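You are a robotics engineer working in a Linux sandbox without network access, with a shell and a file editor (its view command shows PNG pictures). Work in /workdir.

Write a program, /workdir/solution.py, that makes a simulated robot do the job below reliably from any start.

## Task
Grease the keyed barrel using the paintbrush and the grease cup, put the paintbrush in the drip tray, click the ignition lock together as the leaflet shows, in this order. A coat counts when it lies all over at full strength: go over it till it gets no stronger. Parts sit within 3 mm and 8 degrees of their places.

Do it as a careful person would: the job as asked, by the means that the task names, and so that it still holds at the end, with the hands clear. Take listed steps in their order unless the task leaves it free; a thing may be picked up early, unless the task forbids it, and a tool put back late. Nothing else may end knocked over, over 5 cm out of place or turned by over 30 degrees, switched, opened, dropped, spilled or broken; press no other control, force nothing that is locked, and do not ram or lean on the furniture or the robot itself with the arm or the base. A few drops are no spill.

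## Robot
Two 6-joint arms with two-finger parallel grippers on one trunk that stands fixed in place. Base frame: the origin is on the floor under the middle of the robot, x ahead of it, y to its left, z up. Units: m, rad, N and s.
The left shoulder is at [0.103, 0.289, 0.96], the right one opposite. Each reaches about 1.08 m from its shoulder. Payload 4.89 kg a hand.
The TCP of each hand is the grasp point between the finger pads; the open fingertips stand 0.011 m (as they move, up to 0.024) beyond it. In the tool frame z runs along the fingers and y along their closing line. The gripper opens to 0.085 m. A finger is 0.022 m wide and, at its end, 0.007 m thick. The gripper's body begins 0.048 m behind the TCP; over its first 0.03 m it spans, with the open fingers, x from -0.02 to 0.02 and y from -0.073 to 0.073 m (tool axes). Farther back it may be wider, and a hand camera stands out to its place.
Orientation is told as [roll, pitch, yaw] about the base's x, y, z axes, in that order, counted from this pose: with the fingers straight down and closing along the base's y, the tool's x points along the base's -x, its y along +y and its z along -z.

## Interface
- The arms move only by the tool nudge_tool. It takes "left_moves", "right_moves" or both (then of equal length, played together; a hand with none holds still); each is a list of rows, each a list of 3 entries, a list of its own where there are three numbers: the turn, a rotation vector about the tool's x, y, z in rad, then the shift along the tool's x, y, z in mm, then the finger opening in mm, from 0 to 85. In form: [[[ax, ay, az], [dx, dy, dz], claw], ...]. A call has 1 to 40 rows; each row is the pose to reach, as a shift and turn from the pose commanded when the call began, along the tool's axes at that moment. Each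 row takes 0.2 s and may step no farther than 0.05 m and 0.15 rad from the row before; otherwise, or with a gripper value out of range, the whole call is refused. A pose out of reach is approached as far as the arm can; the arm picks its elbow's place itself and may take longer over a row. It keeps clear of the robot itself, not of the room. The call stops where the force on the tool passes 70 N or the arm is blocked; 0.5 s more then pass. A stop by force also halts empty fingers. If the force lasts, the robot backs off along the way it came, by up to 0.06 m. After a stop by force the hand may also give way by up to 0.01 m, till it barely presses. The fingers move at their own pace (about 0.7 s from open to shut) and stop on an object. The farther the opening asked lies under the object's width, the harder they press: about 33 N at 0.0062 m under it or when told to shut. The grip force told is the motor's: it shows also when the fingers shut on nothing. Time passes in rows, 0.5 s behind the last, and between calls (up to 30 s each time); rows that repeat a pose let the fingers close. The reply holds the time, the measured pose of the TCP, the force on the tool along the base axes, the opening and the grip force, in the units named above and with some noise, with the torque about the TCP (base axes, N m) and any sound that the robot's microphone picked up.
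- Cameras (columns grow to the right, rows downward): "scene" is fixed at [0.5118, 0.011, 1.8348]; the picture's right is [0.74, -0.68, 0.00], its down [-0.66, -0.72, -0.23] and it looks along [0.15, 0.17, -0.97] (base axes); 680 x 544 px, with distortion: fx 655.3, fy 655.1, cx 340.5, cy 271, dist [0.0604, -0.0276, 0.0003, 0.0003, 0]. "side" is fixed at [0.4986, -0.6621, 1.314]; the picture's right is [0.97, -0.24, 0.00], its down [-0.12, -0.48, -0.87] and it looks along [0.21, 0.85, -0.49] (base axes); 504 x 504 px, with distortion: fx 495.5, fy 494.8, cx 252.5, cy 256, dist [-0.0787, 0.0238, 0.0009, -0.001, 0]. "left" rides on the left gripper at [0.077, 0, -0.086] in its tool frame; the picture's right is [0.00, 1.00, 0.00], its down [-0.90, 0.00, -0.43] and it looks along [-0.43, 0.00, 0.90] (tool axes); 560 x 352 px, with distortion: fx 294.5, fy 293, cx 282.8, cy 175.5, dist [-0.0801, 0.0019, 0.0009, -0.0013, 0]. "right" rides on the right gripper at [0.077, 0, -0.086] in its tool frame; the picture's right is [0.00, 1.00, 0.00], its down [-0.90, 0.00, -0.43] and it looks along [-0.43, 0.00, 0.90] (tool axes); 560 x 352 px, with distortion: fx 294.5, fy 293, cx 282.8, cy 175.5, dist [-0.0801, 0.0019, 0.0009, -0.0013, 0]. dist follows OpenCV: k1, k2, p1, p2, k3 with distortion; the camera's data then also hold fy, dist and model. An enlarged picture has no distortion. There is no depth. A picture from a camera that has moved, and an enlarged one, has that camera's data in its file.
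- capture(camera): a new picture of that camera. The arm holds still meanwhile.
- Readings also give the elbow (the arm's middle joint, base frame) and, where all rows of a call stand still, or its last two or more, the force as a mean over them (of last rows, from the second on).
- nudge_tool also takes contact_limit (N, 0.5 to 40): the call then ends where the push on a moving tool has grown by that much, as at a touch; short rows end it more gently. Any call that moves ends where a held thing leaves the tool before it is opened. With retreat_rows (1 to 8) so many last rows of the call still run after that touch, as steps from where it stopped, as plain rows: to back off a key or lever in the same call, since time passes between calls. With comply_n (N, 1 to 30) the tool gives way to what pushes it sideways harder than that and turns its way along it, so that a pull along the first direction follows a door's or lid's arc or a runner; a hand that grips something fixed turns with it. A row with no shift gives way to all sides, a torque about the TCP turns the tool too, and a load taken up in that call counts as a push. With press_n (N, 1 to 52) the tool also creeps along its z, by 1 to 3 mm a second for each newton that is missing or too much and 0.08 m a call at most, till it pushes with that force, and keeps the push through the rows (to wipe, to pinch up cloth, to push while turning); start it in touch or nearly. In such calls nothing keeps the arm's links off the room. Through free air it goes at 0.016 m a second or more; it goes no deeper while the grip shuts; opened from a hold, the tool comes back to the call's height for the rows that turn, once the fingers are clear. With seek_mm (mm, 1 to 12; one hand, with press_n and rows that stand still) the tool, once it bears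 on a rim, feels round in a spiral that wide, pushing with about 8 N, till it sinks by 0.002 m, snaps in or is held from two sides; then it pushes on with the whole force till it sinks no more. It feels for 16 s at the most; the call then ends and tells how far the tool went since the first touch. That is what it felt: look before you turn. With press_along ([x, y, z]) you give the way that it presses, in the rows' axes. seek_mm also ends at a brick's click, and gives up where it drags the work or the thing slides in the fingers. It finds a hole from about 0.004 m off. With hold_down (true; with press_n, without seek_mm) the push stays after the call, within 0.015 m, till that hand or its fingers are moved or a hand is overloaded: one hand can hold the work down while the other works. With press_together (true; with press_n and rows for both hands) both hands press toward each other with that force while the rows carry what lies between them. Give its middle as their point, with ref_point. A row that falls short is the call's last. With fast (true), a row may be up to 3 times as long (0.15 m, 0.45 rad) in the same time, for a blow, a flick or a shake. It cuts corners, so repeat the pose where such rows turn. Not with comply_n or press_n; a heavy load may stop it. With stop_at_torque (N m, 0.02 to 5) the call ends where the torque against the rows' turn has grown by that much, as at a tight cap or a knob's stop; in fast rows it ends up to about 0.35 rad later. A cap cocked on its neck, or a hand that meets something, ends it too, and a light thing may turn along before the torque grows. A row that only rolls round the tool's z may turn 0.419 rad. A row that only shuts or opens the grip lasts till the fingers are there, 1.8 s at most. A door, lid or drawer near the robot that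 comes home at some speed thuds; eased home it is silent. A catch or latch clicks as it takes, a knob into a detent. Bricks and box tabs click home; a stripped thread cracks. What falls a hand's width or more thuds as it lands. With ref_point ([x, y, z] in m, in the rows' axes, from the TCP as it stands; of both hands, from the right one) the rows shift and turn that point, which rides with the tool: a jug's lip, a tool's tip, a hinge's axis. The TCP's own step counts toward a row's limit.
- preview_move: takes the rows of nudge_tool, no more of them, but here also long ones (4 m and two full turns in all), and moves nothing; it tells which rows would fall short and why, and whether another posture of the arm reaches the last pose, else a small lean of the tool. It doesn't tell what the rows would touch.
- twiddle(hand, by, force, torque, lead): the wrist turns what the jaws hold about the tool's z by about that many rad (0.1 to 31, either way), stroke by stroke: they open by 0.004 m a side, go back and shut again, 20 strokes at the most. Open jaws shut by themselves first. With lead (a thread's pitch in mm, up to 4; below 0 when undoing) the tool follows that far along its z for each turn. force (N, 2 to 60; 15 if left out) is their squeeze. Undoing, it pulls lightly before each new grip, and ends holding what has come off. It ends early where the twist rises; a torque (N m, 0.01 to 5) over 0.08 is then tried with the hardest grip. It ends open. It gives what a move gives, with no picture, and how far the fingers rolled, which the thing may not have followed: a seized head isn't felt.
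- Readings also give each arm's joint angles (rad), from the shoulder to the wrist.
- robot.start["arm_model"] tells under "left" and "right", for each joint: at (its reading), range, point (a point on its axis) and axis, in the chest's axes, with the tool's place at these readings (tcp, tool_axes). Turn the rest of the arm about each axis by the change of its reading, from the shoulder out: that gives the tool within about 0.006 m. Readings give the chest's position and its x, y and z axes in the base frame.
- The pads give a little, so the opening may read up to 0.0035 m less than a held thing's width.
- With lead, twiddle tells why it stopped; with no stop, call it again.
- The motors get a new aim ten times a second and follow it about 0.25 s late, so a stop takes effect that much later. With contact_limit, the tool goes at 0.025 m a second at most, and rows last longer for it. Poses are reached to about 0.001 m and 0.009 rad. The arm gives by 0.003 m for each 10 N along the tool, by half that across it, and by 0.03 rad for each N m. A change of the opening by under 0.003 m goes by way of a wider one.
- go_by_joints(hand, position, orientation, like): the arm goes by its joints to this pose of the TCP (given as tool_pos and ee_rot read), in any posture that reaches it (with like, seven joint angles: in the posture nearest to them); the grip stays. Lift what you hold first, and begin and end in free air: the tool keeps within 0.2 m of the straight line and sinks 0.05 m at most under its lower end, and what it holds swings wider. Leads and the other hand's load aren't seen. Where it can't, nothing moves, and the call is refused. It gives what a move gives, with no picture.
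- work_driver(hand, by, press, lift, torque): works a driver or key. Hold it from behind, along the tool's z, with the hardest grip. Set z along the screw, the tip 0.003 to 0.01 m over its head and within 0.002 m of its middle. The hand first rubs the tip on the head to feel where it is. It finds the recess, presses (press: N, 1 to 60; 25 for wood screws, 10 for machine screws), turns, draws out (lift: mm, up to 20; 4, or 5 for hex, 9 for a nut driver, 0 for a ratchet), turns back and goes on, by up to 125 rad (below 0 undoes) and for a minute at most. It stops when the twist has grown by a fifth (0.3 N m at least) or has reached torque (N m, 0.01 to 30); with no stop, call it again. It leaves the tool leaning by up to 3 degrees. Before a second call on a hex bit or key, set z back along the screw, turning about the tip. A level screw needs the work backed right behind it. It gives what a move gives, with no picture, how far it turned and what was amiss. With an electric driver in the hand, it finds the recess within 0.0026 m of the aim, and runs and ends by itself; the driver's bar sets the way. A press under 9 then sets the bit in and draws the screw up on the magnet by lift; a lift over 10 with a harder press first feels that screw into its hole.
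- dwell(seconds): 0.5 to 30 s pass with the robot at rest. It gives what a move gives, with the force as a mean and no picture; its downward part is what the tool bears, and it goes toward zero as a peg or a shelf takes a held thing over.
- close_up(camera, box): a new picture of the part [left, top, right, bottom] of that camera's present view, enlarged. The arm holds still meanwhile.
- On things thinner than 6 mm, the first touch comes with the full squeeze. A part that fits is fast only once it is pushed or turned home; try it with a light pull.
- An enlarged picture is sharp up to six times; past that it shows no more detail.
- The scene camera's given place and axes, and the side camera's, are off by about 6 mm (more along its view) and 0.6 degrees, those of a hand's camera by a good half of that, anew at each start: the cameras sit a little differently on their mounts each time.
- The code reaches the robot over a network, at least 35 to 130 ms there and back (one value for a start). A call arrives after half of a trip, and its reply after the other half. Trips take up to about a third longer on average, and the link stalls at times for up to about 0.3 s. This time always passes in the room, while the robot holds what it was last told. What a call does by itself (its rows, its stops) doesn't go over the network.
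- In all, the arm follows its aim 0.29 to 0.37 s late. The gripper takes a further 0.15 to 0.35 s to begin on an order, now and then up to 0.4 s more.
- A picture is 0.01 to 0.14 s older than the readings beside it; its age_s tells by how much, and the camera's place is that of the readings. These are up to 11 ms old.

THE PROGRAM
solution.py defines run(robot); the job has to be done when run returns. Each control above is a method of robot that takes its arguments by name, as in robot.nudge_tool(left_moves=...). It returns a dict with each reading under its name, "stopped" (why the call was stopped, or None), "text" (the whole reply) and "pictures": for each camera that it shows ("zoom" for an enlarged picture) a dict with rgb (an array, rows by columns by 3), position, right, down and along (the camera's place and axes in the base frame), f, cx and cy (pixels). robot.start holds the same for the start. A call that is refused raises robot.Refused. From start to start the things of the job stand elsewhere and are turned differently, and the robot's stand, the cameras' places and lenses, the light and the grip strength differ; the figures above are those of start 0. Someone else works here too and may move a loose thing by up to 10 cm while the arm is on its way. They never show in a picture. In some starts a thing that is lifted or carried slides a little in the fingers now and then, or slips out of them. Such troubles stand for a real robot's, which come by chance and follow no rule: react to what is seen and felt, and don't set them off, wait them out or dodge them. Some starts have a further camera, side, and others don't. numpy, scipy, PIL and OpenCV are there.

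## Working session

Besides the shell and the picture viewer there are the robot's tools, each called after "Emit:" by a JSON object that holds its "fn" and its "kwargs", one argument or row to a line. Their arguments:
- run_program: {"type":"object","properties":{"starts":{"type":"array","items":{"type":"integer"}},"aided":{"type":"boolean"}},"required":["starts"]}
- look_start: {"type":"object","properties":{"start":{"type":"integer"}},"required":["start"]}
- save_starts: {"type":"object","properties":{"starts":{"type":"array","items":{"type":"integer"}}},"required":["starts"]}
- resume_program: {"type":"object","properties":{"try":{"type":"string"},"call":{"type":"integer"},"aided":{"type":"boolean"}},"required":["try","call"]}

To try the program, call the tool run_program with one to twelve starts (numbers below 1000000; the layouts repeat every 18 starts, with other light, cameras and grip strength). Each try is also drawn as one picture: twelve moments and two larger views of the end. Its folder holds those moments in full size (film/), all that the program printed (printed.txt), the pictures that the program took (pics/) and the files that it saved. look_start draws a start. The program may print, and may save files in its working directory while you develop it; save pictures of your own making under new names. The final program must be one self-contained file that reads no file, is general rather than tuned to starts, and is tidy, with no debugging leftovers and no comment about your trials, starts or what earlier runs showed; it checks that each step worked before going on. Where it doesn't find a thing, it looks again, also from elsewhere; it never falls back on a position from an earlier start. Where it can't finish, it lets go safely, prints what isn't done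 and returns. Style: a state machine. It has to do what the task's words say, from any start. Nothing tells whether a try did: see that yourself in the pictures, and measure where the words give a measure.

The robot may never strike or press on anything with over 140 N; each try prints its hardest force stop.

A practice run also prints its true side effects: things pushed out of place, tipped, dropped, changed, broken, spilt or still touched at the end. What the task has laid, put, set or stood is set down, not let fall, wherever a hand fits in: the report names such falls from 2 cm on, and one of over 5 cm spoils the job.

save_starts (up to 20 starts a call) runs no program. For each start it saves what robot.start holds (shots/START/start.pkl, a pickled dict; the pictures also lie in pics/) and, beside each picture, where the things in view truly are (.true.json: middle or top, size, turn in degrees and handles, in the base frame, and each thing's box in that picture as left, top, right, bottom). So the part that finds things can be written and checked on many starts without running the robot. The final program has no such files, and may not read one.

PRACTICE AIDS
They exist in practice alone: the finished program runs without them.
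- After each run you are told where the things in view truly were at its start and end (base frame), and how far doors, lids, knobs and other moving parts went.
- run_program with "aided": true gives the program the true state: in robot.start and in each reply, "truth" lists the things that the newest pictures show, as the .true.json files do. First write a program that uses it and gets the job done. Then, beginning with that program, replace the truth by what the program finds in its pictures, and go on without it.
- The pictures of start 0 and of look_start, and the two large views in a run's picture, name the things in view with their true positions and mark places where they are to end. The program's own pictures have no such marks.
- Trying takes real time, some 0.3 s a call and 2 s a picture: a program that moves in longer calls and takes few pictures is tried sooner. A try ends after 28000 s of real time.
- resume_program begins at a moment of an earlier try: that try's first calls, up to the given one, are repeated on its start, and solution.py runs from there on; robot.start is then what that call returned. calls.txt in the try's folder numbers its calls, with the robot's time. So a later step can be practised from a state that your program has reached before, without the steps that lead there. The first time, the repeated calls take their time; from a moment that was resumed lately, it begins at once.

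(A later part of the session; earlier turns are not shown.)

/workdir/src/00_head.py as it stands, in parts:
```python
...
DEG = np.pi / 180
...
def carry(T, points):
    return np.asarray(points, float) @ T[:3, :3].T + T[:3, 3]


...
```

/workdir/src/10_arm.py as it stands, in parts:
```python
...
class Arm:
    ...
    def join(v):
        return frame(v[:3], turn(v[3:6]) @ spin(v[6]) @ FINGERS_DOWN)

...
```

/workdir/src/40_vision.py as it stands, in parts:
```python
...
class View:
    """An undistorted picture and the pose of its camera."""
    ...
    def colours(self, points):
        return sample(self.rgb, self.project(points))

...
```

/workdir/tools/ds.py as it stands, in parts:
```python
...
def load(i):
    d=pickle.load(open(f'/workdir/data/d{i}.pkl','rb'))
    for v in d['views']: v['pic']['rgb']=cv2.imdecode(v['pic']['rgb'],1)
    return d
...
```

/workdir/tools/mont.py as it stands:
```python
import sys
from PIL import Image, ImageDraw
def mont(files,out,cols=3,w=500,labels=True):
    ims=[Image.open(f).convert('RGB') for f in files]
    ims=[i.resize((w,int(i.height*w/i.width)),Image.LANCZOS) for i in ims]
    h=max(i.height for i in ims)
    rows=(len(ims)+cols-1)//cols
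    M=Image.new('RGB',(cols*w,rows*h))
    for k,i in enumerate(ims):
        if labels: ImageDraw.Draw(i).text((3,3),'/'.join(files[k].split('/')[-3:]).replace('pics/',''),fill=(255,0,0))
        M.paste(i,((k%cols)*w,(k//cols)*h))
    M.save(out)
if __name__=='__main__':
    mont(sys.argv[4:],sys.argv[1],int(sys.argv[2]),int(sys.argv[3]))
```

```bash
cd /workdir; mkdir -p data/r25; for d in runs/025_*; do s=${d##*start}; cp $d/rec.pkl data/r25/rec$s.pkl 2>/dev/null; cp $d/printed.txt data/r25/p$s.txt; done; ls runs/025_start4 | head -60; cut -c1-190 runs/025_start4/printed.txt | sed -n 1,140p
```

```text
calls.txt
film
film.png
pics
printed.txt
rec.pkl
solution.py
v0029_ins_cup.jpg
v0033_ins_tray.jpg
v0037_ins_rush.jpg
v0041_ins_base.jpg
v0045_ins_otor.jpg
v0049_ins_ring.jpg
v0053_ins_sing.jpg
v0057_ins_sing.jpg
v0061_ins_sing.jpg
v0066_ins_cap.jpg
v0070_ins_rrel.jpg
v0072_ref_rrel.jpg
v0081_ref_rush.jpg
v0091_wei_rrel.jpg
v0092_coat1.jpg
v0096_wei_rrel.jpg
v0097_coat-1.jpg
v0100_ref_cup.jpg
v0108_wei_rush.jpg
v0118_wei_rush.jpg
v0130_wei_rrel.jpg
v0131_coat1.jpg
v0135_wei_rrel.jpg
v0136_coat-1.jpg
v0139_ref_cup.jpg
v0147_wei_rush.jpg
v0157_wei_rush.jpg
v0167_wei_rrel.jpg
v0168_coat1.jpg
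v0172_wei_rrel.jpg
v0173_coat-1.jpg
v0176_ref_cup.jpg
v0184_wei_rush.jpg
v0193_wei_rush.jpg
v0205_wei_rrel.jpg
v0206_coat1.jpg
v0210_wei_rrel.jpg
v0211_coat-1.jpg
v0214_ref_cup.jpg
v0222_wei_rush.jpg
v0232_wei_rush.jpg
v0244_wei_rrel.jpg
v0245_coat1.jpg
v0249_wei_rrel.jpg
v0250_coat-1.jpg
v0253_ref_cup.jpg
v0261_wei_rush.jpg
v0271_wei_rush.jpg
v0282_wei_rrel.jpg
v0283_coat1.jpg
v0287_wei_rrel.jpg
v0288_coat-1.jpg
v0291_ref_cup.jpg
    0 s  ORIENT
  22.8 #10     cal left [765.8 -17.4 739.9] -0.29 [-0.1 -0.3 -0.1]
  42.9 #18     cal right [765.9 -17.2 740.4] 0.08 [-0.1 -0.1  0.4]
   43 s  SURVEY
  60.9 #29     inspect grease cup [ -28.1 -186.4   -0.3] t0 y4 s0.79 | err[ 0.7  0.2 -0.1] Tt0 Ty131.0
  72.2 #33     inspect drip tray [103.3 -88.9  -1.9] t0 y0 s0.77 | err[ 1.1  0.8 -0.7] Tt0 Ty-90.0
  87.0 #37     inspect paintbrush [-124.9   53.3   26.3] t90 y-0 s0.77 | err[-0.1 -0.5  1.6] Tt0 Ty90.0
  98.8 #41     inspect switch base [-37.1 236.9   7.9] t0 y151 s0.70 | err[0.2 0.  0.3] Tt0 Ty62.0
 113.5 #45     inspect contact rotor [-124.4  207.6    0.3] t0 y-0 s0.81 | err[0.4 0.3 0.5] Tt0 Ty10.0
 123.9 #49     inspect detent ring [101.7 138.9  -0.3] t1 y-0 s0.90 | err[-0.4 -0.3 -0.1] Tt0 Ty-5.0
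 136.1 #53     inspect ignition housing [-171.6  142.9   -0.7] t0 y-2 s0.52 | err[ 0.3 -0.4 -0.8] Tt0 Ty-101.0
 148.9 #57     inspect ignition housing [64.  26.8 33.8] t89 y99 s0.28 | err[ 256.5 -113.6   13.2] Tt0 Ty-101.0
 160.9 #61     inspect ignition housing [  76.1 -210.7    8.5] t88 y81 s0.28 | err[ 268.4 -357.4  -11.5] Tt0 Ty-101.0
 187.2 #66     inspect face cap [ 39.4 -28.6  10.8] t3 y-76 s0.77 | err[-0.1 -0.1  1.5] Tt0 Ty-5.0
 204.7 #70     inspect keyed barrel [145.8 205.2   0.6] t0 y-15 s0.64 | err[-0.2 -0.1  0.2] Tt0 Ty-105.0
  205 s  TAKE_BARREL
 204.7 #70     grip keyed barrel left c0.0 w6.4 a0 z40 lean0 goal [-34.8 115.1   8.1] t0 y0
 212.9 #72     refine keyed barrel [145.7 205.8   0.7] t0 y-14 s0.60 d[-0.   0.6  0. ][-0.   0.   0.9] | err[-0.2  0.6  0.2] Tt0 Ty-105.0
 220.8 #77     gripped w=6.3 f=31
  226 s  TAKE_BRUSH
 225.8 #79     grip paintbrush right c4.1 w8.0 a60 z84 lean30 goal [103.   41.6  19.5] t90 y0
 232.7 #81     refine paintbrush [-124.6   49.1   26.3] t90 y0 s0.66 d[ 0.3 -4.2 -0. ][-0.   0.   0.2] | err[ 0.7 -4.7  1.7] Tt0 Ty90.0
 240.5 #86     gripped w=6.2 f=31
  242 s  GREASE
 251.4 #91     weigh keyed barrel [-110.8  -53.7   81.2] t0 y-169 s0.62 tool d[-0.2  0.1 -1.1][ 0.3 -0.3  1. ] | err[0.2 0.1 1.8] Tt1 Ty102.0
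 251.4 #92     strength 1 [-13 -14 -14 -14 -14 -14]
 261.5 #96     weigh keyed barrel [-108.7  -53.    80.5] t0 y11 s0.59 tool d[-1.5  0.  -0.1][-0.2 -0.3  0.8] | err[1.1 0.6 2. ] Tt0 Ty-77.0
 261.5 #97     strength -1 [-12 -12 -13 -13 -12 -12]
 269.9 #100    refine grease cup [ -28.7 -185.9   -0.2] t0 y4 s0.52 d[-0.6  0.5  0. ][-0.1  0.   0. ] | err[ 0.2  0.9 -0.1] Tt0 Ty131.0
 274.8 #102     feel right free [ -27.7 -186.4   46.7] t18 y31 F[0.1 0.  0. ] left [-1.   0.6 -0.9]
 276.8 #103      ~ ['stopped in row 7 (right hand): the force on the tool changed by as much as was asked; the commanded pose now l']
 276.8 #103     feel right touched [ -28.4 -186.1   42.3] t18 y31 F[ 0.9  0.2 -0.1] left [ -0.3   0.3 -16.5]
 287.3 #108    weigh paintbrush [-96.6 -69.8  99.3] t90 y29 s0.38 tool d[-1.3 -2.8  0.9][ 0.  -0.4  1.4] | err[ 0.9 -2.9 -1.4] Tt40 Ty120.0
 294.4 #112     press 1 {'rows': 10, 'hold_down': True} [-105.1  -62.8  100.8] t90 y30 F[ 0.2 -0.8 -0.4]
 316.3 #118    weigh paintbrush [-103.4  -75.9   98.8] t88 y31 s0.51 tool d[-0.   4.3  3.3][-0.   1.6 -0.7] | err[-2.2 -2.9 -2. ] Tt39 Ty122.0
 324.5 #123     press 1 {'rows': 10, 'hold_down': True} [-105.2  -61.3   99.9] t90 y30 F[ 1.  -2.6  0.1]
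 344.6 #130    weigh keyed barrel [-108.9  -55.3   82.2] t0 y-167 s0.60 tool d[1.6 0.  0.2][-0.   0.1 -0.4] | err[0.9 0.4 1.8] Tt0 Ty104.0
 344.6 #131    strength 1 [35 22 23 24 36 37]
 354.4 #135    weigh keyed barrel [-108.1  -54.8   81.6] t0 y13 s0.60 tool d[-1.5 -0.2 -0. ][ 0.2  0.  -0.1] | err[ 0.6 -0.   2.2] Tt0 Ty-76.0
 354.4 #136    strength -1 [34 22 25 25 36 38]
 362.9 #139    refine grease cup [ -28.8 -186.    -0.2] t0 y4 s0.52 d[-0.  -0.1  0.1][-0.2  0.1 -0. ] | err[0.2 0.8 0. ] Tt0 Ty131.0
 367.7 #141     feel right free [ -28.3 -186.2   46. ] t18 y30 F[0.7 0.4 0.4] left [-0.1  0.4 -0.2]
 370.2 #142      ~ ['stopped in row 9 (right hand): the force on the tool changed by as much as was asked; the commanded pose now l']
 370.2 #142     feel right touched [ -27.2 -186.2   39.6] t18 y30 F[0.2 0.2 0.4] left [ -1.2   0.4 -13.8]
 383.6 #147    weigh paintbrush [-98.5 -73.9  99. ] t89 y31 s0.49 tool d[ 0.8 -0.9  1.5][0.  1.  0.2] | err[-1.4 -2.7 -2.9] Tt39 Ty121.0
 390.8 #151     press 1 {'rows': 10, 'hold_down': True} [-106.8  -61.5   99.4] t90 y31 F[ 0.7 -1.1 -0.1]
 415.3 #157    weigh paintbrush [-96.8 -73.5 101.5] t90 y30 s0.41 tool d[-0.8 -1.9 -1. ][-0.   0.5  0.2] | err[ 0.1 -1.  -1.8] Tt38 Ty121.0
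 421.9 #160     press 1 {'rows': 10, 'hold_down': True} [-106.4  -60.2  100.2] t90 y30 F[0.2 0.  0.7]
 445.5 #167    weigh keyed barrel [-108.8  -54.    82.9] t0 y-167 s0.58 tool d[1.3 0.2 0.1][-0.3  0.2  0.1] | err[-0.1 -0.2  1.5] Tt0 Ty105.0
 445.5 #168    strength 1 [35 21 23 23 36 36]
 455.4 #172    weigh keyed barrel [-108.6  -55.3   81.8] t1 y13 s0.60 tool d[-1.  -0.2  0.1][ 0.3 -0.5 -0.1] | err[-0.1  0.6  1.4] Tt0 Ty-75.0
 455.4 #173    strength -1 [35 22 23 23 35 39]
 463.7 #176    refine grease cup [ -28.8 -186.1   -0.1] t1 y4 s0.52 d[-0. -0.  0.][-0.2  0.1 -0. ] | err[0.2 0.8 0.1] Tt0 Ty131.0
 468.4 #178     feel right free [ -28.7 -186.7   46.6] t18 y30 F[ 0.3  0.3 -0.2] left [ 0.1  0.4 -0.8]
 471.2 #179      ~ ['stopped in row 10 (right hand): the force on the tool changed by as much as was asked; the commanded pose now ']
 471.2 #179     feel right touched [ -28.7 -186.6   39.2] t18 y30 F[0.4 0.1 1. ] left [  0.1   0.3 -13.4]
 481.5 #184    weigh paintbrush [-98.8 -72.3  98.8] t90 y30 s0.43 tool d[ 0.8 -0.4  0.8][-0.   0.7  0.2] | err[-0.1 -1.3 -1. ] Tt38 Ty121.0
 487.7 #187     press 1 {'rows': 10, 'hold_down': True} [-106.1  -61.1  100.8] t90 y30 F[ 0.1 -1.6  0. ]
 509.4 #193    weigh paintbrush [-101.3  -73.9   98.7] t89 y31 s0.51 tool d[1.3 2.5 1.6][-0.1  1.2 -0.9] | err[-0.7 -1.7 -0.2] Tt38 Ty122.0
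 517.6 #198     press 1 {'rows': 10, 'hold_down': True} [-106.   -61.2  100.5] t90 y30 F[ 0.5 -1.8  0.9]
 537.7 #205    weigh keyed barrel [-109.   -55.3   82.2] t1 y-167 s0.60 tool d[ 0.9  0.1 -0.4][-0.1  0.5  0. ] | err[0.6 0.3 1.8] Tt0 Ty104.0
 537.7 #206    strength 1 [36 22 22 23 36 38]
 547.4 #210    weigh keyed barrel [-107.9  -54.7   81.5] t1 y13 s0.60 tool d[-1.3 -0.1  0.4][ 0.1 -0.6 -0.1] | err[ 0.6 -0.   2. ] Tt0 Ty-76.0
 547.4 #211    strength -1 [34 21 23 23 35 38]
 556.1 #214    refine grease cup [ -29.7 -186.7   -0.1] t0 y4 s0.51 d[-0.9 -0.6  0. ][ 0.  -0.1  0. ] | err[-0.8  0.2  0.1] Tt0 Ty131.0
 561.1 #216     feel right free [ -29.5 -187.1   46.4] t18 y30 F[-0.8  0.3 -0.1] left [-0.1  0.5 -0.5]
 563.6 #217      ~ ['stopped in row 9 (right hand): the force on the tool changed by as much as was asked; the commanded pose now l']
 563.6 #217     feel right touched [ -29.5 -186.3   39.8] t18 y30 F[0.5 0.3 0.8] left [ -0.1  -0.3 -13.9]
 577.0 #222    weigh paintbrush [-98.5 -72.9  97.4] t89 y31 s0.49 tool d[1.6 0.1 2. ][-0.   1.3 -0.1] | err[-1.2 -1.5 -1.9] Tt39 Ty121.0
 584.2 #226     press 1 {'rows': 10, 'hold_down': True} [-105.7  -62.5   99.8] t90 y31 F[ 1.2 -1.2  0.3]
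 608.5 #232    weigh paintbrush [-99.2 -73.7  98. ] t88 y31 s0.44 tool d[-0.7  0.1 -0.5][-0.2  1.2 -0.4] | err[-0.1 -1.3  1.6] Tt39 Ty120.0
 616.8 #237     press 1 {'rows': 10, 'hold_down': True} [-106.1  -60.5  100.2] t90 y30 F[0.2 0.3 0.4]
 640.4 #244    weigh keyed barrel [-108.7  -54.9   81.6] t0 y-168 s0.64 tool d[1.  0.2 0.3][-0.2  0.2  0.5] | err[ 0.  -0.   1.2] Tt0 Ty104.0
 640.4 #245    strength 1 [34 22 23 23 35 38]
 650.4 #249    weigh keyed barrel [-109.   -54.7   82.2] t0 y13 s0.65 tool d[-0.5 -0.1 -0. ][ 0.1  0.3 -0. ] | err[-0.   0.1  0.8] Tt0 Ty-76.0
 650.4 #250    strength -1 [35 23 23 23 35 39]
 658.9 #253    refine grease cup [ -28.5 -186.3   -0.1] t0 y4 s0.44 d[1.2 0.4 0. ][ 0.  0. -0.] | err[0.4 0.6 0.1] Tt0 Ty131.0
 664.0 #255     feel right free [ -28.2 -185.9   45.5] t18 y30 F[ 0.   0.8 -0.7] left [-0.3 -0.1  0.4]
 666.4 #256      ~ ['stopped in row 9 (right hand): the force on the tool changed by as much as was asked; the commanded pose now l']
 666.4 #256     feel right touched [ -27.8 -185.2   39.4] t18 y30 F[ 0.2  0.4 -0.1] left [ -0.7  -0.8 -13.5]
 676.9 #261    weigh paintbrush [-100.5  -73.8   98.9] t90 y31 s0.47 tool d[ 0.2  0.2 -0. ][-0.   0.3 -0.2] | err[ 0.4 -1.1  1.5] Tt39 Ty121.0
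 684.1 #265     press 1 {'rows': 10, 'hold_down': True} [-107.   -61.3   99.6] t90 y30 F[-0.1 -1.9 -0.6]
 706.4 #271    weigh paintbrush [-100.4  -74.    97.8] t89 y31 s0.52 tool d[1.9 0.2 1.8][ 0.   1.5 -1. ] | err[ 1.8 -1.   3.2] Tt39 Ty120.0
 713.6 #275     press 1 {'rows': 10, 'hold_down': True} [-106.2  -61.2  100.8] t90 y31 F[ 0.5 -1.2 -0.3]
 733.4 #282    weigh keyed barrel [-109.7  -55.    82.3] t0 y-168 s0.65 tool d[ 0.6  0.1 -0.2][-0.   0.   0.1] | err[ 0.  -0.2  1.8] Tt0 Ty103.0
 733.4 #283    strength 1 [35 23 23 23 34 37]
 743.0 #287    weigh keyed barrel [-108.9  -54.7   81.5] t0 y12 s0.63 tool d[-1.3 -0.2  0.3][ 0.1 -0.4 -0.1] | err[ 0.8 -0.   1.1] Tt0 Ty-77.0
 743.0 #288    strength -1 [35 21 23 24 36 38]
 751.4 #291    refine grease cup [ -29.  -186.    -0.1] t0 y4 s0.41 d[-0.5  0.3 -0. ][ 0.1  0.1 -0. ] | err[-0.   0.9  0.1] Tt0 Ty131.0
 756.4 #293     feel right free [ -28.1 -185.9   45.4] t18 y31 F[ 0.2 -0.8 -0.4] left [-0.8 -0.2  0.5]
 758.9 #294      ~ ['stopped in row 9 (right hand): the force on the tool changed by as much as was asked; the commanded pose now l']
 758.9 #294     feel right touched [ -28.6 -185.9   39.6] t18 y31 F[1.2 0.8 0.4] left [ -0.3  -0.2 -13.7]
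 772.4 #299    weigh paintbrush [-98.6 -70.7  97.4] t89 y30 s0.51 tool d[1.2 0.3 1.9][0.1 1.5 0.2] | err[ 0.6 -1.   2.5] Tt38 Ty119.0
 779.7 #303     press 1 {'rows': 10, 'hold_down': True} [-106.1  -61.8  100.1] t90 y31 F[-0.1 -1.1 -0.3]
 804.1 #309    weigh paintbrush [-98.  -72.9 102.5] t90 y29 s0.43 tool d[-0.3 -1.2 -0.1][ 0.  -0.1  0.9] | err[ 0.1 -0.8  2.1] Tt38 Ty119.0
 810.3 #312     press 1 {'rows': 10, 'hold_down': True} [-105.8  -60.5  100.3] t90 y30 F[-0.5 -0.7 -0.4]
 833.8 #319    weigh keyed barrel [-109.4  -55.3   82.2] t0 y-167 s0.65 tool d[ 1.6  0.2 -0.1][-0.2  0.1 -0.3] | err[ 0.3 -0.5  1.7] Tt0 Ty105.0
 833.8 #320    strength 1 [36 22 23 23 35 38]
 843.5 #324    weigh keyed barrel [-107.7  -54.3   82.6] t0 y12 s0.63 tool d[-2.  -0.2 -0.1][0.2 0.  0.3] | err[1.  0.5 1.2] Tt0 Ty-76.0
 843.5 #325    strength -1 [36 23 24 23 35 38]
trouble: the coat does not get even
  844 s  RECOVER
 845.8 #326     eased [-157.2 -150.   127.3] t90 y30 F[ 0.3  0.4 -0.7]
trouble: there is no room to put down the paintbrush
  846 s  RECOVER
 847.3 #327     eased [-157.2 -150.   127.3] t90 y30 F[ 0.1  0.  -0.7]
trouble: there is no room to put down the paintbrush
  847 s  RECOVER
 848.7 #328     eased [-157.2 -150.   127.3] t90 y30 F[ 0.1 -0.5 -0.2]
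trouble: there is no room to put down the paintbrush
  849 s  GIVE_UP
 850.2 #329     eased [-157.2 -150.   127.3] t90 y30 F[ 0.3  0.2 -0.9]
 855.0 #330      ~ ['stopped in row 21 (left hand): the force on the tool changed by as much as was asked; the commanded pose now l']
 855.0 #330     feel left touched [-107.4  -54.6    9.3] t0 y12 F[-0.1  0.6  1.3] left [ -0.3   0.1 -73.2]
 857.9 #332     let go left
 870.6 #334      ~ ['stopped in row 30 (right hand): the force on the tool changed by as much as was asked; the commanded pose now ']
 870.6 #334     feel right touched [-156.8 -150.2   17.1] t90 y30 F[0.6 0.  0.7] left [ -0.4   0.2 -25.3]
 873.5 #336     let go right
not done: greasing the barrel; the brush in the drip tray; fitting the switch base; fitting the contact rotor; fitting the detent ring; fitting the ignition housing; fitting the face cap; fi
cpu 87s calls 338
```

```bash
cd /workdir/runs/025_start4; python3 ../../tools/mont.py /workdir/tmp/m.png 3 600 v0092_coat1.jpg v0131_coat1.jpg v0320_coat1.jpg v0097_coat-1.jpg v0136_coat-1.jpg v0325_coat-1.jpg
```

```text
(no output)
```

View /workdir/tmp/m.png

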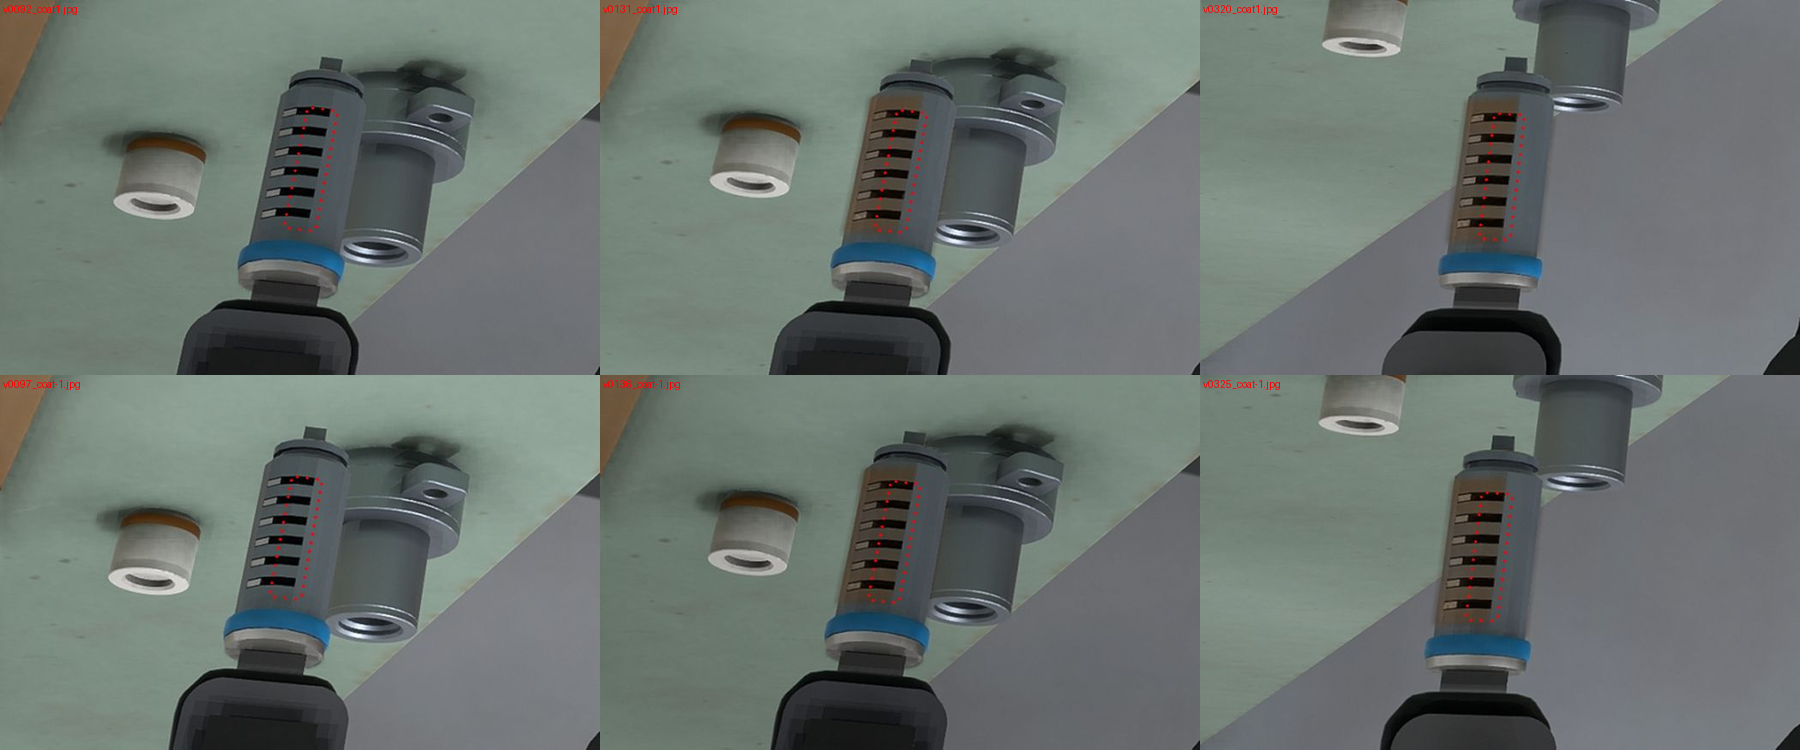

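```bash
cd /workdir; cat > tmp/t30.py <<'E'
import sys,pickle,glob
exec(''.join(open(f).read() for f in sorted(glob.glob('/workdir/src/*.py'))))
def views(r): return [View(dict(rgb=cv2.imdecode(v['jpg'],1),f=v['f'],cx=v['cx'],cy=v['cy']),v['pose'],v['distance']) for v in r['views']]
if __name__=='__main__':
    rows=[]
    for s in (4,9):
        R=pickle.load(open(f'data/r25/rec{s}.pkl','rb')); ims=[]
        for r in R:
            if r['tag'].startswith('coat'):
                v=views(r)[0]; side=int(r['tag'][4:])
                ang,z=np.meshgrid(np.arange(-90,90,1.0)*DEG+side*np.pi/2,np.arange(34,0,-0.113))
                P=np.dstack([6.5*np.cos(ang),6.5*np.sin(ang),z])
                im=np.clip(v.colours(carry(r['pose'],P))*1.8,0,255).astype(np.uint8)
                im[::10,90]=255; ims.append(im)
        ims=ims[:6]+ims[-2:]
        rows.append(np.hstack(ims+[ims[0]*0]*(8-len(ims))))
    cv2.imwrite('tmp/m.png',np.vstack(rows)[...,::-1])
E
python3 tmp/t30.py
```

```text
(no output)
```

View /workdir/tmp/m.png

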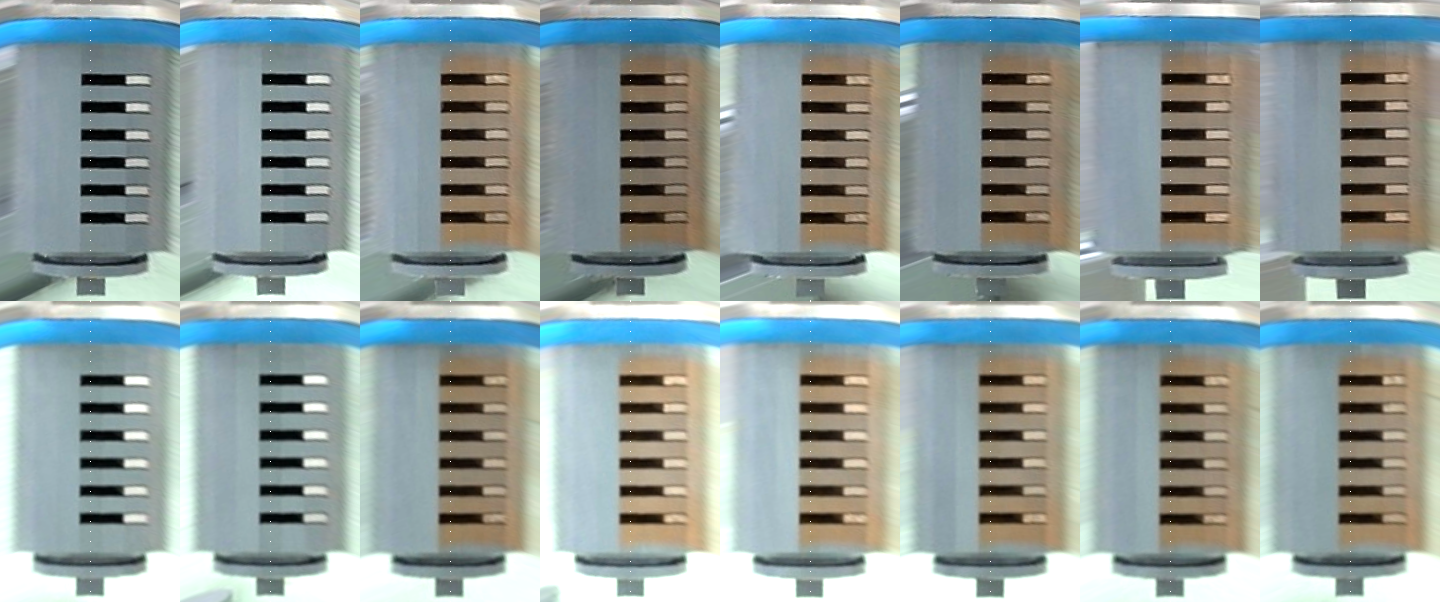

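```bash
cd /workdir; f(){ grep -v -e '^ *[0-9.]* #[0-9]* *~' -e 'feel .* free' data/r25/p$1.txt | cut -c1-175 | sed 's/  */ /g'; }; f 9 | sed -n 4,60p | grep -v -e strength -e 'press 1' -e 'weigh keyed'; echo ======; f 16 | sed -n 4,70p
```

```text
 42 s SURVEY
 58.2 #29 inspect grease cup [ -42.1 -192.6 -0.2] t0 y0 s0.80 | err[ 0.8 0.4 -0.5] Tt0 Ty-23.0
 68.7 #33 inspect drip tray [103.4 -89.4 -1.6] t0 y-0 s0.78 | err[ 1.3 0.6 -0.9] Tt0 Ty-90.0
 81.3 #37 inspect paintbrush [-125.5 50. 28.1] t90 y0 s0.76 | err[-0.5 -3.5 1.7] Tt0 Ty90.0
 92.4 #41 inspect switch base [-134.9 230.5 -0.2] t0 y92 s0.72 | err[ 0.2 0. -0.3] Tt0 Ty3.0
 106.9 #45 inspect contact rotor [ 19.4 -69.3 10.3] t91 y7 s0.72 | err[ 0.3 -0.2 -1.1] Tt90 Ty7.0
 117.6 #49 inspect detent ring [-86.9 -10.8 -0.2] t1 y-0 s0.89 | err[ 0.1 0.2 -0.5] Tt0 Ty-132.0
 134.4 #54 inspect ignition housing [-182.3 103.7 -1.4] t0 y67 s0.64 | err[-0.4 -0.3 -1.9] Tt0 Ty157.0
 146.6 #58 inspect face cap [-46.2 252.6 3.8] t17 y-150 s0.77 | err[ 0.6 0.2 -0.2] Tt17 Ty29.0
 162.9 #62 inspect keyed barrel [ 66.7 190. 8.1] t0 y14 s0.66 | err[-0.5 0. -0.8] Tt0 Ty-76.0
 163 s TAKE_BARREL
 162.9 #62 grip keyed barrel left c0.1 w6.4 a0 z40 lean0 goal [-35.1 115. 8. ] t0 y0
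 170.0 #64 refine keyed barrel [ 66.5 189.9 8.1] t0 y15 s0.60 d[-0.2 -0.1 0. ][0.1 0. 0.5] | err[-0.7 -0.1 -0.8] Tt0 Ty-76.0
 177.5 #69 gripped w=6.7 f=30
 182 s TAKE_BRUSH
 181.7 #71 grip paintbrush right c4.1 w8.0 a60 z84 lean30 goal [103.8 41.1 19.8] t90 y-0
 188.8 #73 refine paintbrush [-124.8 47.7 28.1] t90 y0 s0.66 d[ 0.7 -2.3 0. ][-0.2 -0. 0.1] | err[ 0.5 -5.8 2.1] Tt0 Ty90.0
 196.2 #78 gripped w=7.6 f=30
 198 s GREASE
 225.6 #92 refine grease cup [ -42.3 -192.8 -0.1] t0 y0 s0.54 d[-0.1 -0.2 0.1][-0.2 0.2 -0. ] | err[ 0.7 0.3 -0.4] Tt0 Ty-23.0
 231.7 #95 feel right touched [ -42.2 -191.7 44.5] t18 y32 F[ 0.3 -0.6 0.8] left [ -0.2 -1. -18.6]
 241.9 #100 weigh paintbrush [-99.1 -70.4 96. ] t89 y32 s0.49 tool d[-0.5 -1.2 4.8][0. 1. 0.8] | err[ 1. -2.7 -0.4] Tt6 Ty122.0
 270.3 #110 weigh paintbrush [-100. -72.1 97.5] t89 y32 s0.46 tool d[-0.3 0.8 3.3][-0. 0.9 -0.1] | err[-0.6 -1.6 -1.5] Tt12 Ty122.0
 315.4 #131 refine grease cup [ -42.7 -193. -0.1] t0 y0 s0.53 d[-0.4 -0.2 0. ][-0.1 0.1 -0. ] | err[ 0.4 0.1 -0.4] Tt0 Ty-23.0
 322.7 #134 feel right touched [ -41.7 -194.4 39.4] t18 y31 F[ 0.5 -1. 0. ] left [ -0.2 1.5 -13.6]
 335.7 #139 weigh paintbrush [-98.9 -73.6 97.2] t88 y33 s0.46 tool d[2.1 0.6 2.7][-0. 1.8 -0.4] | err[-0.7 -1.5 -1.5] Tt38 Ty123.0
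 366.5 #149 weigh paintbrush [-95. -71.6 99.5] t89 y32 s0.44 tool d[ 0.5 -1.8 -0.2][0. 0.7 0.3] | err[ 0.9 -1.4 -1.1] Tt38 Ty123.0
 413.9 #169 refine grease cup [ -42.9 -193.1 -0. ] t1 y0 s0.53 d[-0.3 -0.1 0.1][-0.1 0.1 0. ] | err[ 0.2 0.1 -0.3] Tt0 Ty-23.0
 420.8 #172 feel right touched [ -43.1 -193.4 39.8] t18 y32 F[ 0.7 -1. 0.9] left [ 0.1 1. -13.7]
 431.1 #177 weigh paintbrush [-97.1 -72.6 99.4] t89 y32 s0.44 tool d[0.2 0.2 0.8][0. 0.8 0.6] | err[-0.9 -1.8 -0.7] Tt38 Ty123.0
 460.6 #188 weigh paintbrush [-101.3 -74.2 98.8] t89 y33 s0.47 tool d[1.5 1.6 2.1][-0.1 1.3 -1.2] | err[ 0.3 -1.2 -0.4] Tt38 Ty123.0
 504.2 #208 refine grease cup [ -42.9 -193. 0. ] t1 y0 s0.52 d[0. 0.1 0. ][-0.1 0.2 -0. ] | err[ 0.3 0.3 -0.3] Tt0 Ty-23.0
 511.4 #211 feel right touched [ -42.1 -192.2 39. ] t18 y32 F[-0.2 0.1 0.4] left [ -0.5 -0.7 -13. ]
 524.2 #216 weigh paintbrush [-99.3 -73.6 97.3] t89 y33 s0.48 tool d[1.3 0.8 1.2][-0. 1. -0.6] | err[ 0.3 -1.3 -0.6] Tt38 Ty122.0
======
 42 s SURVEY
 59.5 #29 inspect grease cup [ -3.5 -169.3 -0.1] t0 y2 s0.79 | err[ 0.3 -0.2 0.2] Tt0 Ty-69.0
 70.5 #33 inspect drip tray [116.8 -94.4 -2.1] t0 y179 s0.77 | err[ 0.7 0.7 -0.8] Tt0 Ty-90.0
 84.2 #37 inspect paintbrush [-124.7 52.4 25.6] t90 y-0 s0.78 | err[-0. -1. 1.] Tt0 Ty90.0
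 96.3 #41 inspect switch base [129. 192. 0.4] t0 y98 s0.72 | err[-0.1 0.7 0.9] Tt0 Ty8.0
 111.5 #45 inspect contact rotor [-128. 135.6 0.4] t2 y-0 s0.81 | err[0.6 0.5 0.7] Tt0 Ty-79.0
 126.2 #50 inspect detent ring [-185.2 25.2 0.2] t1 y0 s0.91 | err[-0.3 0.3 0.5] Tt0 Ty-166.0
 137.5 #54 inspect ignition housing [ 68.6 106.9 7.6] t0 y127 s0.66 | err[ 0.3 -0.1 -0.3] Tt0 Ty37.0
 150.8 #58 inspect face cap [-178.4 123.1 0.3] t2 y-147 s0.79 | err[0.4 0.3 1.1] Tt0 Ty5.0
 167.3 #62 inspect keyed barrel [-180.2 -174.2 0.5] t0 y53 s0.63 | err[-0.3 -0.2 0.2] Tt0 Ty143.0
 167 s TAKE_BARREL
 167.3 #62 grip keyed barrel left c0.1 w6.4 a0 z40 lean0 goal [-35.2 160. 8. ] t0 y-180
 182.5 #65 refine keyed barrel [-179.8 -174.1 0.5] t0 y53 s0.64 d[ 0.4 0.1 -0. ][0. 0.1 0.4] | err[ 0.2 -0.1 0.2] Tt0 Ty143.0
 188.0 #68 gripped w=6.5 f=35
 193 s TAKE_BRUSH
 193.3 #70 grip paintbrush right c4.2 w8.0 a60 z84 lean30 goal [118.7 36.1 19.3] t90 y-1
 200.3 #72 refine paintbrush [-125. 49.8 25.6] t90 y0 s0.68 d[-0.3 -2.6 -0. ][-0.1 0. 0.1] | err[-0. -3.7 1.3] Tt0 Ty90.0
 205.8 #75 gripped w=7.9 f=35
 207 s GREASE
trouble: the keyed barrel slipped out of the left hand
 215 s RECOVER
 216.4 #79 eased [-159.5 -148.2 150.2] t90 y30 F[ 0.7 0. -0.9]
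 230.4 #84 lined up [-125.5 53. 41. ] t90 y0 goal [-125.1 53.4 25. ] t90 y0
 234.4 #85 feel right touched [-124.6 52.9 26.1] t90 y0 F[-1. 0.4 0.6] left [ -0.5 0.5 -11.3]
 237.1 #87 let go right
 238.4 #88 eased [-369.3 578.2 279.6] F[-0.3 0.3 0.5]
 238 s SURVEY
 256.8 #99 inspect keyed barrel [-104.2 -6.7 -15.8] t21 y-93 s0.00 | err[ 33.9 -35.1 4.9] Tt94 Ty-15.0
 275.3 #103 inspect keyed barrel [-141. 32.1 6.9] t95 y-81 s0.41 | err[-22.1 -4.1 -2.5] Tt94 Ty-15.0
 287.1 #107 inspect keyed barrel [ 88. -224.2 2.1] t84 y-101 s0.28 | err[ 264.8 -260.7 -1.7] Tt94 Ty-15.0
 300.1 #111 inspect keyed barrel [94.4 47.9 13. ] t1 y6 s0.26 | err[242.7 15.9 35.7] Tt94 Ty-15.0
 307.5 #113 scores [0.59, 0.7, 0.61, 0.43, 0.7, 0.72, 0.44, 0.59]
 308 s TAKE_BARREL
trouble: the keyed barrel cannot be taken where it lies
 308 s RECOVER
 317.2 #114 eased [-104.2 -179.5 254. ] F[ 0.3 0. -0.7]
 318.6 #115 eased [ 79.1 35. 144.2] F[-0.2 0.9 -0.5]
 319 s SURVEY
 340.8 #127 inspect keyed barrel [-141.7 15.2 2.1] t89 y-101 s0.48 | err[-22.6 -10.9 -4.3] Tt94 Ty-15.0
 364.4 #132 inspect keyed barrel [-141.4 31.4 2.6] t89 y-81 s0.42 | err[-22.6 -5. -3.6] Tt94 Ty-15.0
 376.9 #136 inspect keyed barrel [ 96.7 -239.2 -3.7] t4 y169 s0.27 | err[ 242.8 -271.9 18.9] Tt94 Ty-15.0
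 390.4 #140 inspect keyed barrel [96.9 47.7 4.8] t23 y93 s0.26 | err[239.5 5.3 25.1] Tt94 Ty-15.0
 397.9 #142 scores [0.59, 0.7, 0.61, 0.43, 0.69, 0.35, 0.44, 0.59, 0.06]
 398 s TAKE_BARREL
trouble: the keyed barrel cannot be taken where it lies
 398 s RECOVER
 408.7 #143 eased [-105.7 -183.5 256.7] F[ 0.4 -1.2 0.6]
 410.1 #144 eased [ 79.4 35.8 144.4] F[ 0.6 -0.4 -0.2]
 410 s SURVEY
 419.5 #152 scores [0.59, 0.7, 0.61, 0.43, 0.69, 0.35, 0.44, 0.59, 0.16]
 420 s TAKE_BARREL
trouble: the keyed barrel cannot be taken where it lies
 420 s GIVE_UP
 428.3 #153 eased [-368.5 -540.6 277.8] F[-0.5 0.9 -0.3]
 429.6 #154 eased [-364.9 578.4 277.8] F[-0.3 0.5 -0.2]
not done: greasing the barrel; the brush in the drip tray; fitting the switch base; fitting the contact rotor; fitting the detent ring; fitting the ignition housing; fitting t
cpu 129s calls 154
```

```bash
cd /workdir; f(){ grep -v -e '^ *[0-9.]* #[0-9]* *~' -e 'feel .* free' data/r25/p$1.txt | cut -c1-175 | sed 's/  */ /g'; }; f 9 | grep -v -e strength -e 'press 1' -e 'weigh keyed' | sed -n '/does not get even/,$p' | head -50; echo ======; grep -n '#7[5-9]' data/r25/p16.txt | cut -c1-260; sed -n 73,80p runs/025_start16/calls.txt | cut -c1-250; ls runs/025_start16/film
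```

```text
trouble: the coat does not get even
 786 s RECOVER
 787.8 #323 eased [-156.3 -152.8 116. ] t90 y32 F[-0.1 0.1 -0.1]
 793.7 #326 lined up [-124.7 53.8 42.3] t90 y-0 goal [-125.1 53.5 25. ] t90 y0
 794.9 #327 feel right touched [-124.9 54. 41.8] t91 y-0 F[ 0.6 -2.6 -1. ] left [ 0.6 -0.4 -25.5]
trouble: the right arm did not arrive: it fell short
 798 s RECOVER
 803.2 #333 eased [-125.8 -52. 76.9] F[ -1.9 -9.1 -15.9]
 808.6 #337 eased [-105.4 -46.2 97.5] t1 y12 F[1.4 5.7 6.1]
trouble: the right arm did not arrive: it fell short
 815 s RECOVER
 816.1 #339 eased [-412.4 -536.4 300.3] F[ 0.3 0.1 -0.3]
 817.5 #340 eased [-107.2 -47.3 94. ] t1 y12 F[-0.2 0.3 -0.3]
 830.4 #348 lined up [-35.1 115.2 16.8] t0 y-0 goal [-35.1 115. 8. ] t0 y-0
 833.0 #349 feel left touched [-34. 114.7 9. ] t0 y-0 F[0.2 1.1 1. ] left [ -1. 0.4 -11. ]
 835.7 #351 let go left
 845.1 #355 inspect keyed barrel [-33.5 114.5 7.7] t0 y4 s0.70 | err[ 0.3 -0.5 -1.2] Tt0 Ty-86.0
 845 s SURVEY
 858.8 #363 scores [0.62, 0.76, 0.48, 0.41, 0.46, 0.72, 0.55, 0.47, 0.32]
 859 s TAKE_BARREL
 858.8 #363 grip keyed barrel left c0.0 w6.4 a0 z40 lean0 goal [-35.1 115. 8. ] t0 y0
 869.0 #365 refine keyed barrel [-33.7 114.9 7.8] t0 y5 s0.71 d[-0.1 0.4 0. ][-0. 0. 0.4] | err[ 0.2 -0. -1.1] Tt0 Ty-86.0
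 876.4 #370 gripped w=6.3 f=30
 880 s TAKE_BRUSH
 880.5 #372 grip paintbrush right c4.1 w8.0 a60 z84 lean31 goal [103.8 41.1 19.8] t90 y-0
 887.5 #374 refine paintbrush [-124.1 54.3 41.8] t91 y-0 s0.50 d[ 0.9 0.2 -0. ][ 0.2 -0. 0.3] | err[ 0.8 -0.2 13.4] Tt43 Ty90.0
 894.8 #379 gripped w=5.3 f=29
 896 s GREASE
 923.8 #393 refine grease cup [ -42.9 -193.3 0.2] t1 y0 s0.60 d[-0.1 0.2 0. ][-0. 0.1 -0. ] | err[ 0.4 -0. -0.1] Tt0 Ty-23.0
 930.0 #396 feel right touched [ -42.3 -193.3 43.3] t18 y32 F[-0.8 -0.9 0.7] left [ 0.3 0.4 -17.1]
 940.1 #401 weigh paintbrush [-104. -74. 95.8] t89 y32 s0.32 tool d[1.3 3.2 5.5][ 0. 1.1 -0. ] | err[-3.3 -0.2 11.2] Tt52 Ty122.0
trouble: the paintbrush slipped out of the right hand
 954 s GIVE_UP
 954.9 #408 eased [ -54.5 -137. 117.3] F[-0.6 -0.1 -0.1]
 956.2 #409 eased [-111.8 -56.2 86.2] t0 y66 F[ 1.3 -0.1 -0.6]
 977.7 #418 lined up [-35.6 115.2 15.5] t0 y-0 goal [-35.1 115. 8. ] t0 y-0
 980.0 #419 feel left touched [-34.5 115.6 8.8] t0 y-0 F[-0.4 0.6 0.7] left [ -0.7 -0.6 -10.8]
 983.0 #421 let go left
 992.4 #425 inspect keyed barrel [-33.9 115.7 7.4] t0 y1 s0.69 | err[-0. -0.3 -1.5] Tt0 Ty-90.0
not done: greasing the barrel; the brush in the drip tray; fitting the switch base; fitting the contact rotor; fitting the detent ring; fitting the ignition housing; fitting t
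cpu 88s calls 427
======
21: 205.8 #75     gripped w=7.9 f=35
23: 215.1 #78       ~ ['stopped in row 19 (left hand): the held thing left the tool; the commanded pose is now the measured one']
26: 216.4 #79      eased [-159.5 -148.2  150.2] t90 y30 F[ 0.7  0.  -0.9]
73 201.5 s nudge_tool
74 204.4 s nudge_tool
75 205.8 s nudge_tool
76 207.2 s nudge_tool
77 210.3 s nudge_tool
78 215.1 s nudge_tool
79 216.4 s nudge_tool
80 222.5 s nudge_tool
00_0s.png
01_22s.png
02_42s.png
03_66s.png
04_107s.png
05_133s.png
06_163s.png
07_200s.png
08_244s.png
09_308s.png
10_377s.png
11_430s.png
```

```bash
cd /workdir; f(){ grep -v -e '^ *[0-9.]* #[0-9]* *~' -e 'feel .* free' data/r25/p$1.txt | cut -c1-175 | sed 's/  */ /g'; }; f 13 | sed -n '8,$p' | grep -v -e 'let go' -e 'lined up' -e eased | head -90
```

```text
 95.5 #41 inspect switch base [-23. 136.5 9.1] t0 y101 s0.75 | err[0.2 0.1 1.8] Tt0 Ty11.0
 115.3 #46 inspect contact rotor [-168. 49.5 -0.1] t0 y-0 s0.83 | err[-0.1 0.5 0.4] Tt0 Ty83.0
 125.5 #50 inspect detent ring [-18.6 319.1 1.1] t1 y-0 s0.89 | err[0.4 0.1 1.6] Tt0 Ty-64.0
 136.6 #54 inspect ignition housing [-60. 8.2 5.2] t18 y45 s0.73 | err[-0.4 -0. -0.5] Tt17 Ty132.0
 150.0 #58 inspect face cap [-183.2 -52.7 -0.3] t2 y-76 s0.80 | err[-0.4 0.2 0.7] Tt0 Ty49.0
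 166.9 #62 inspect keyed barrel [-128.6 207.2 1.9] t1 y97 s0.66 | err[ 0.1 -0. 1.7] Tt0 Ty6.0
 167 s FIT_PART
 166.9 #62 grip switch base right c0.9 w32.4 a0 z13 lean0 goal [-0. 0. 10.] t0 y0
 188.0 #65 refine switch base [-22.7 135.6 9. ] t0 y101 s0.70 d[ 0.3 -0.9 -0.1][-0.1 0.1 0.2] | err[ 0.6 -0.8 1.7] Tt0 Ty11.0
 193.6 #68 gripped w=31.1 f=31
trouble: the switch base slipped out of the right hand
 198 s RECOVER
 200 s SURVEY
 218.7 #83 inspect switch base [-30.3 92.5 55.9] t91 y-139 s0.00 | err[ -5.2 -85.7 28.8] Tt0 Ty4.0
 235.0 #87 inspect switch base [-25.6 173.8 9.2] t0 y94 s0.74 | err[-0.2 0.3 1.8] Tt0 Ty4.0
 235.0 #87 scores [0.59, 0.7, 0.48, 0.66, 0.48, 0.5, 0.68, 0.27]
 235 s FIT_PART
 235.0 #87 grip switch base right c1.1 w32.4 a0 z13 lean0 goal [-0. 0. 10.] t0 y0
 256.1 #90 refine switch base [-25.6 173.8 9.2] t0 y94 s0.74 d[0. 0. 0.][0. 0. 0.] | err[23.8 50.3 1.8] Tt0 Ty5.0
trouble: the switch base is no longer where it was
 256 s RECOVER
 259 s SURVEY
 277.1 #103 inspect switch base [-43. 163.3 24.9] t91 y-177 s0.00 | err[13. 35.4 1.6] Tt0 Ty5.0
 292.2 #107 inspect switch base [-49.4 123.3 9. ] t0 y95 s0.74 | err[ 0.1 -0.2 1.7] Tt0 Ty5.0
 292.2 #107 scores [0.59, 0.7, 0.48, 0.66, 0.48, 0.5, 0.68, 0.27]
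 292 s FIT_PART
 292.2 #107 grip switch base right c0.9 w32.4 a0 z13 lean0 goal [-0. 0. 10.] t0 y0
 313.4 #110 refine switch base [-49.3 122.8 8.9] t0 y95 s0.68 d[ 0.1 -0.5 -0.1][-0.1 0.2 0.1] | err[ 0.2 -0.6 1.6] Tt0 Ty5.0
 320.1 #114 gripped w=31.4 f=31
trouble: the switch base slipped out of the right hand
 322 s RECOVER
 324 s SURVEY
 341.8 #128 inspect switch base [-51.7 127.9 9.3] t0 y88 s0.73 | err[-0.1 0.4 2. ] Tt0 Ty-2.0
 341.8 #128 scores [0.59, 0.7, 0.48, 0.66, 0.48, 0.5, 0.68, 0.27]
 342 s FIT_PART
 341.8 #128 grip switch base right c0.9 w32.4 a0 z13 lean0 goal [-0. 0. 10.] t0 y0
 364.6 #131 refine switch base [-51.5 127. 9.2] t0 y88 s0.69 d[ 0.2 -0.9 -0.1][-0.2 0. 0.2] | err[ 0.1 -0.4 1.9] Tt0 Ty-2.0
 370.1 #134 gripped w=31.0 f=32
 382.9 #140 weigh switch base [ 1. 0.6 25.5] t1 y-0 s0.55 tool d[-0.5 0. 0.8][-0.5 0.7 0.1] | err[0.6 0.5 1.3] Tt1 Ty-90.0
 388.0 #143 feel right touched [ 0.8 0.2 10.6] t0 y0 F[ 0.1 -0.2 0.1] left [-0.5 -0.2 -3.3]
 390.9 #147 refine switch base [ 0.4 -0. 10.2] t0 y-0 s0.65 d[ 0.1 -0.1 -0.1][-0.1 0.3 -0.5] | err[-0. -0. 1.] Tt0 Ty-90.0
 391 s SURVEY
 402.3 #155 scores [0.59, 0.7, 0.48, 0.66, 0.47, 0.5, 0.68, 0.27]
 402 s FIT_PART
 402.3 #155 grip contact rotor right c2.9 w22 a0 z13 lean0 goal [-0. 0. 24.] t0 y-15
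 422.5 #157 refine contact rotor [-168. 49.4 -0.1] t0 y0 s0.85 d[ 0. -0.1 -0. ][-0. 0.1 0. ] | err[-0. 0.4 0.4] Tt0 Ty83.0
 429.9 #162 gripped w=21.1 f=32
 440.8 #168 weigh contact rotor [-0.2 -0.6 42.8] t0 y-15 s0.64 tool d[-0.5 -0.2 -0.2][ 0.2 0.1 -0. ] | err[0.7 0.4 0.3] Tt1 Ty68.0
 440.8 #168 refine switch base [ 0.8 0.4 10. ] t0 y-0 s0.54 d[ 0.4 0.4 -0.2][-0. -0.1 -0. ] | err[0.4 0.4 0.7] Tt0 Ty-90.0
 445.3 #170 feel right touched [ 1.1 0.9 24.1] t0 y-15 F[0. 0.8 2. ] left [-0.3 -0.5 -3.1]
 448.2 #174 refine contact rotor [ 0.9 0.8 24. ] t0 y-15 s0.77 d[ 0.1 0.4 -0. ][ 0.1 -0.2 0. ] | err[ 0.8 -0.3 0.4] Tt0 Ty67.0
 448 s SURVEY
 460.1 #182 scores [0.59, 0.7, 0.48, 0.47, 0.5, 0.68, 0.27]
 460 s FIT_PART
 460.1 #182 grip detent ring left c4.7 w28 a0 z2 lean1 goal [-0. 0. 34.] t0 y-15
 472.9 #184 refine detent ring [-18.4 318.9 1.2] t1 y-0 s0.87 d[ 0.2 -0.2 0. ][ 0. -0. -0.] | err[ 0.5 -0. 1.6] Tt0 Ty-64.0
 479.4 #188 gripped w=27.4 f=31
 491.1 #194 weigh detent ring [ 1.3 1.3 47.7] t4 y-15 s0.60 tool d[-1.9 -0.1 0.9][ 0.1 -3.6 0.1] | err[1. 1.1 1.1] Tt1 Ty-79.0
 491.1 #194 refine contact rotor [ 0.4 0.8 24.1] t0 y-15 s0.39 d[-0.5 0.1 0.1][-0.1 0. -0. ] | err[ 0.3 -0.2 0.5] Tt0 Ty67.0
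 496.2 #198 feel left touched [-0.4 -0.2 41.9] t0 y-15 F[0.1 0. 0.2] left [ 0.8 0.8 -10.9]
 498.6 #199 press 8 {'rows': 8} [-0.3 -1.1 40.7] t0 y-15 F[-1.1 0.6 7.4]
 501.3 #203 weigh detent ring [-1.3 0. 40.2] t5 y-14 s0.63 tool d[-0.3 0.7 0.1][-0.3 -5.4 -0.8] | err[ 0.3 0.7 -0.3] Tt6 Ty-90.0
 507.2 #204 press 8 {'rows': 8, 'seek_mm': 3} [-0.1 3.5 33. ] t5 y-14 F[0.4 0.3 1.2]
 507.2 #206 weigh detent ring [ 0.7 3. 33.5] t3 y-15 s0.71 tool d[-0.1 -1. -0.5][0.3 1.6 1. ] | err[ 1.5 0.8 -0. ] Tt1 Ty-90.0
 510.4 #210 refine detent ring [ 0. 2.4 33.7] t1 y-15 s0.84 d[-0.4 1.6 -0.3][-0. 0.8 -0. ] | err[1. 0.4 0.1] Tt0 Ty-90.0
 510 s SURVEY
 522.6 #218 scores [0.59, 0.7, 0.48, 0.5, 0.68, 0.27]
 523 s FIT_PART
 522.6 #218 grip ignition housing right c0.1 w24.4 a0 z20 lean18 goal [-0. 0. 29.] t0 y0
 531.0 #220 refine ignition housing [-59.9 8. 5.3] t18 y45 s0.71 d[ 0.1 -0.2 0.1][-0.1 0.1 -0. ] | err[-0.3 -0.2 -0.4] Tt17 Ty132.0
 537.8 #224 gripped w=23.6 f=32
trouble: the ignition housing slipped out of the right hand
 539 s GIVE_UP
not done: fitting the ignition housing; fitting the face cap; fitting the keyed barrel
cpu 145s calls 228
```

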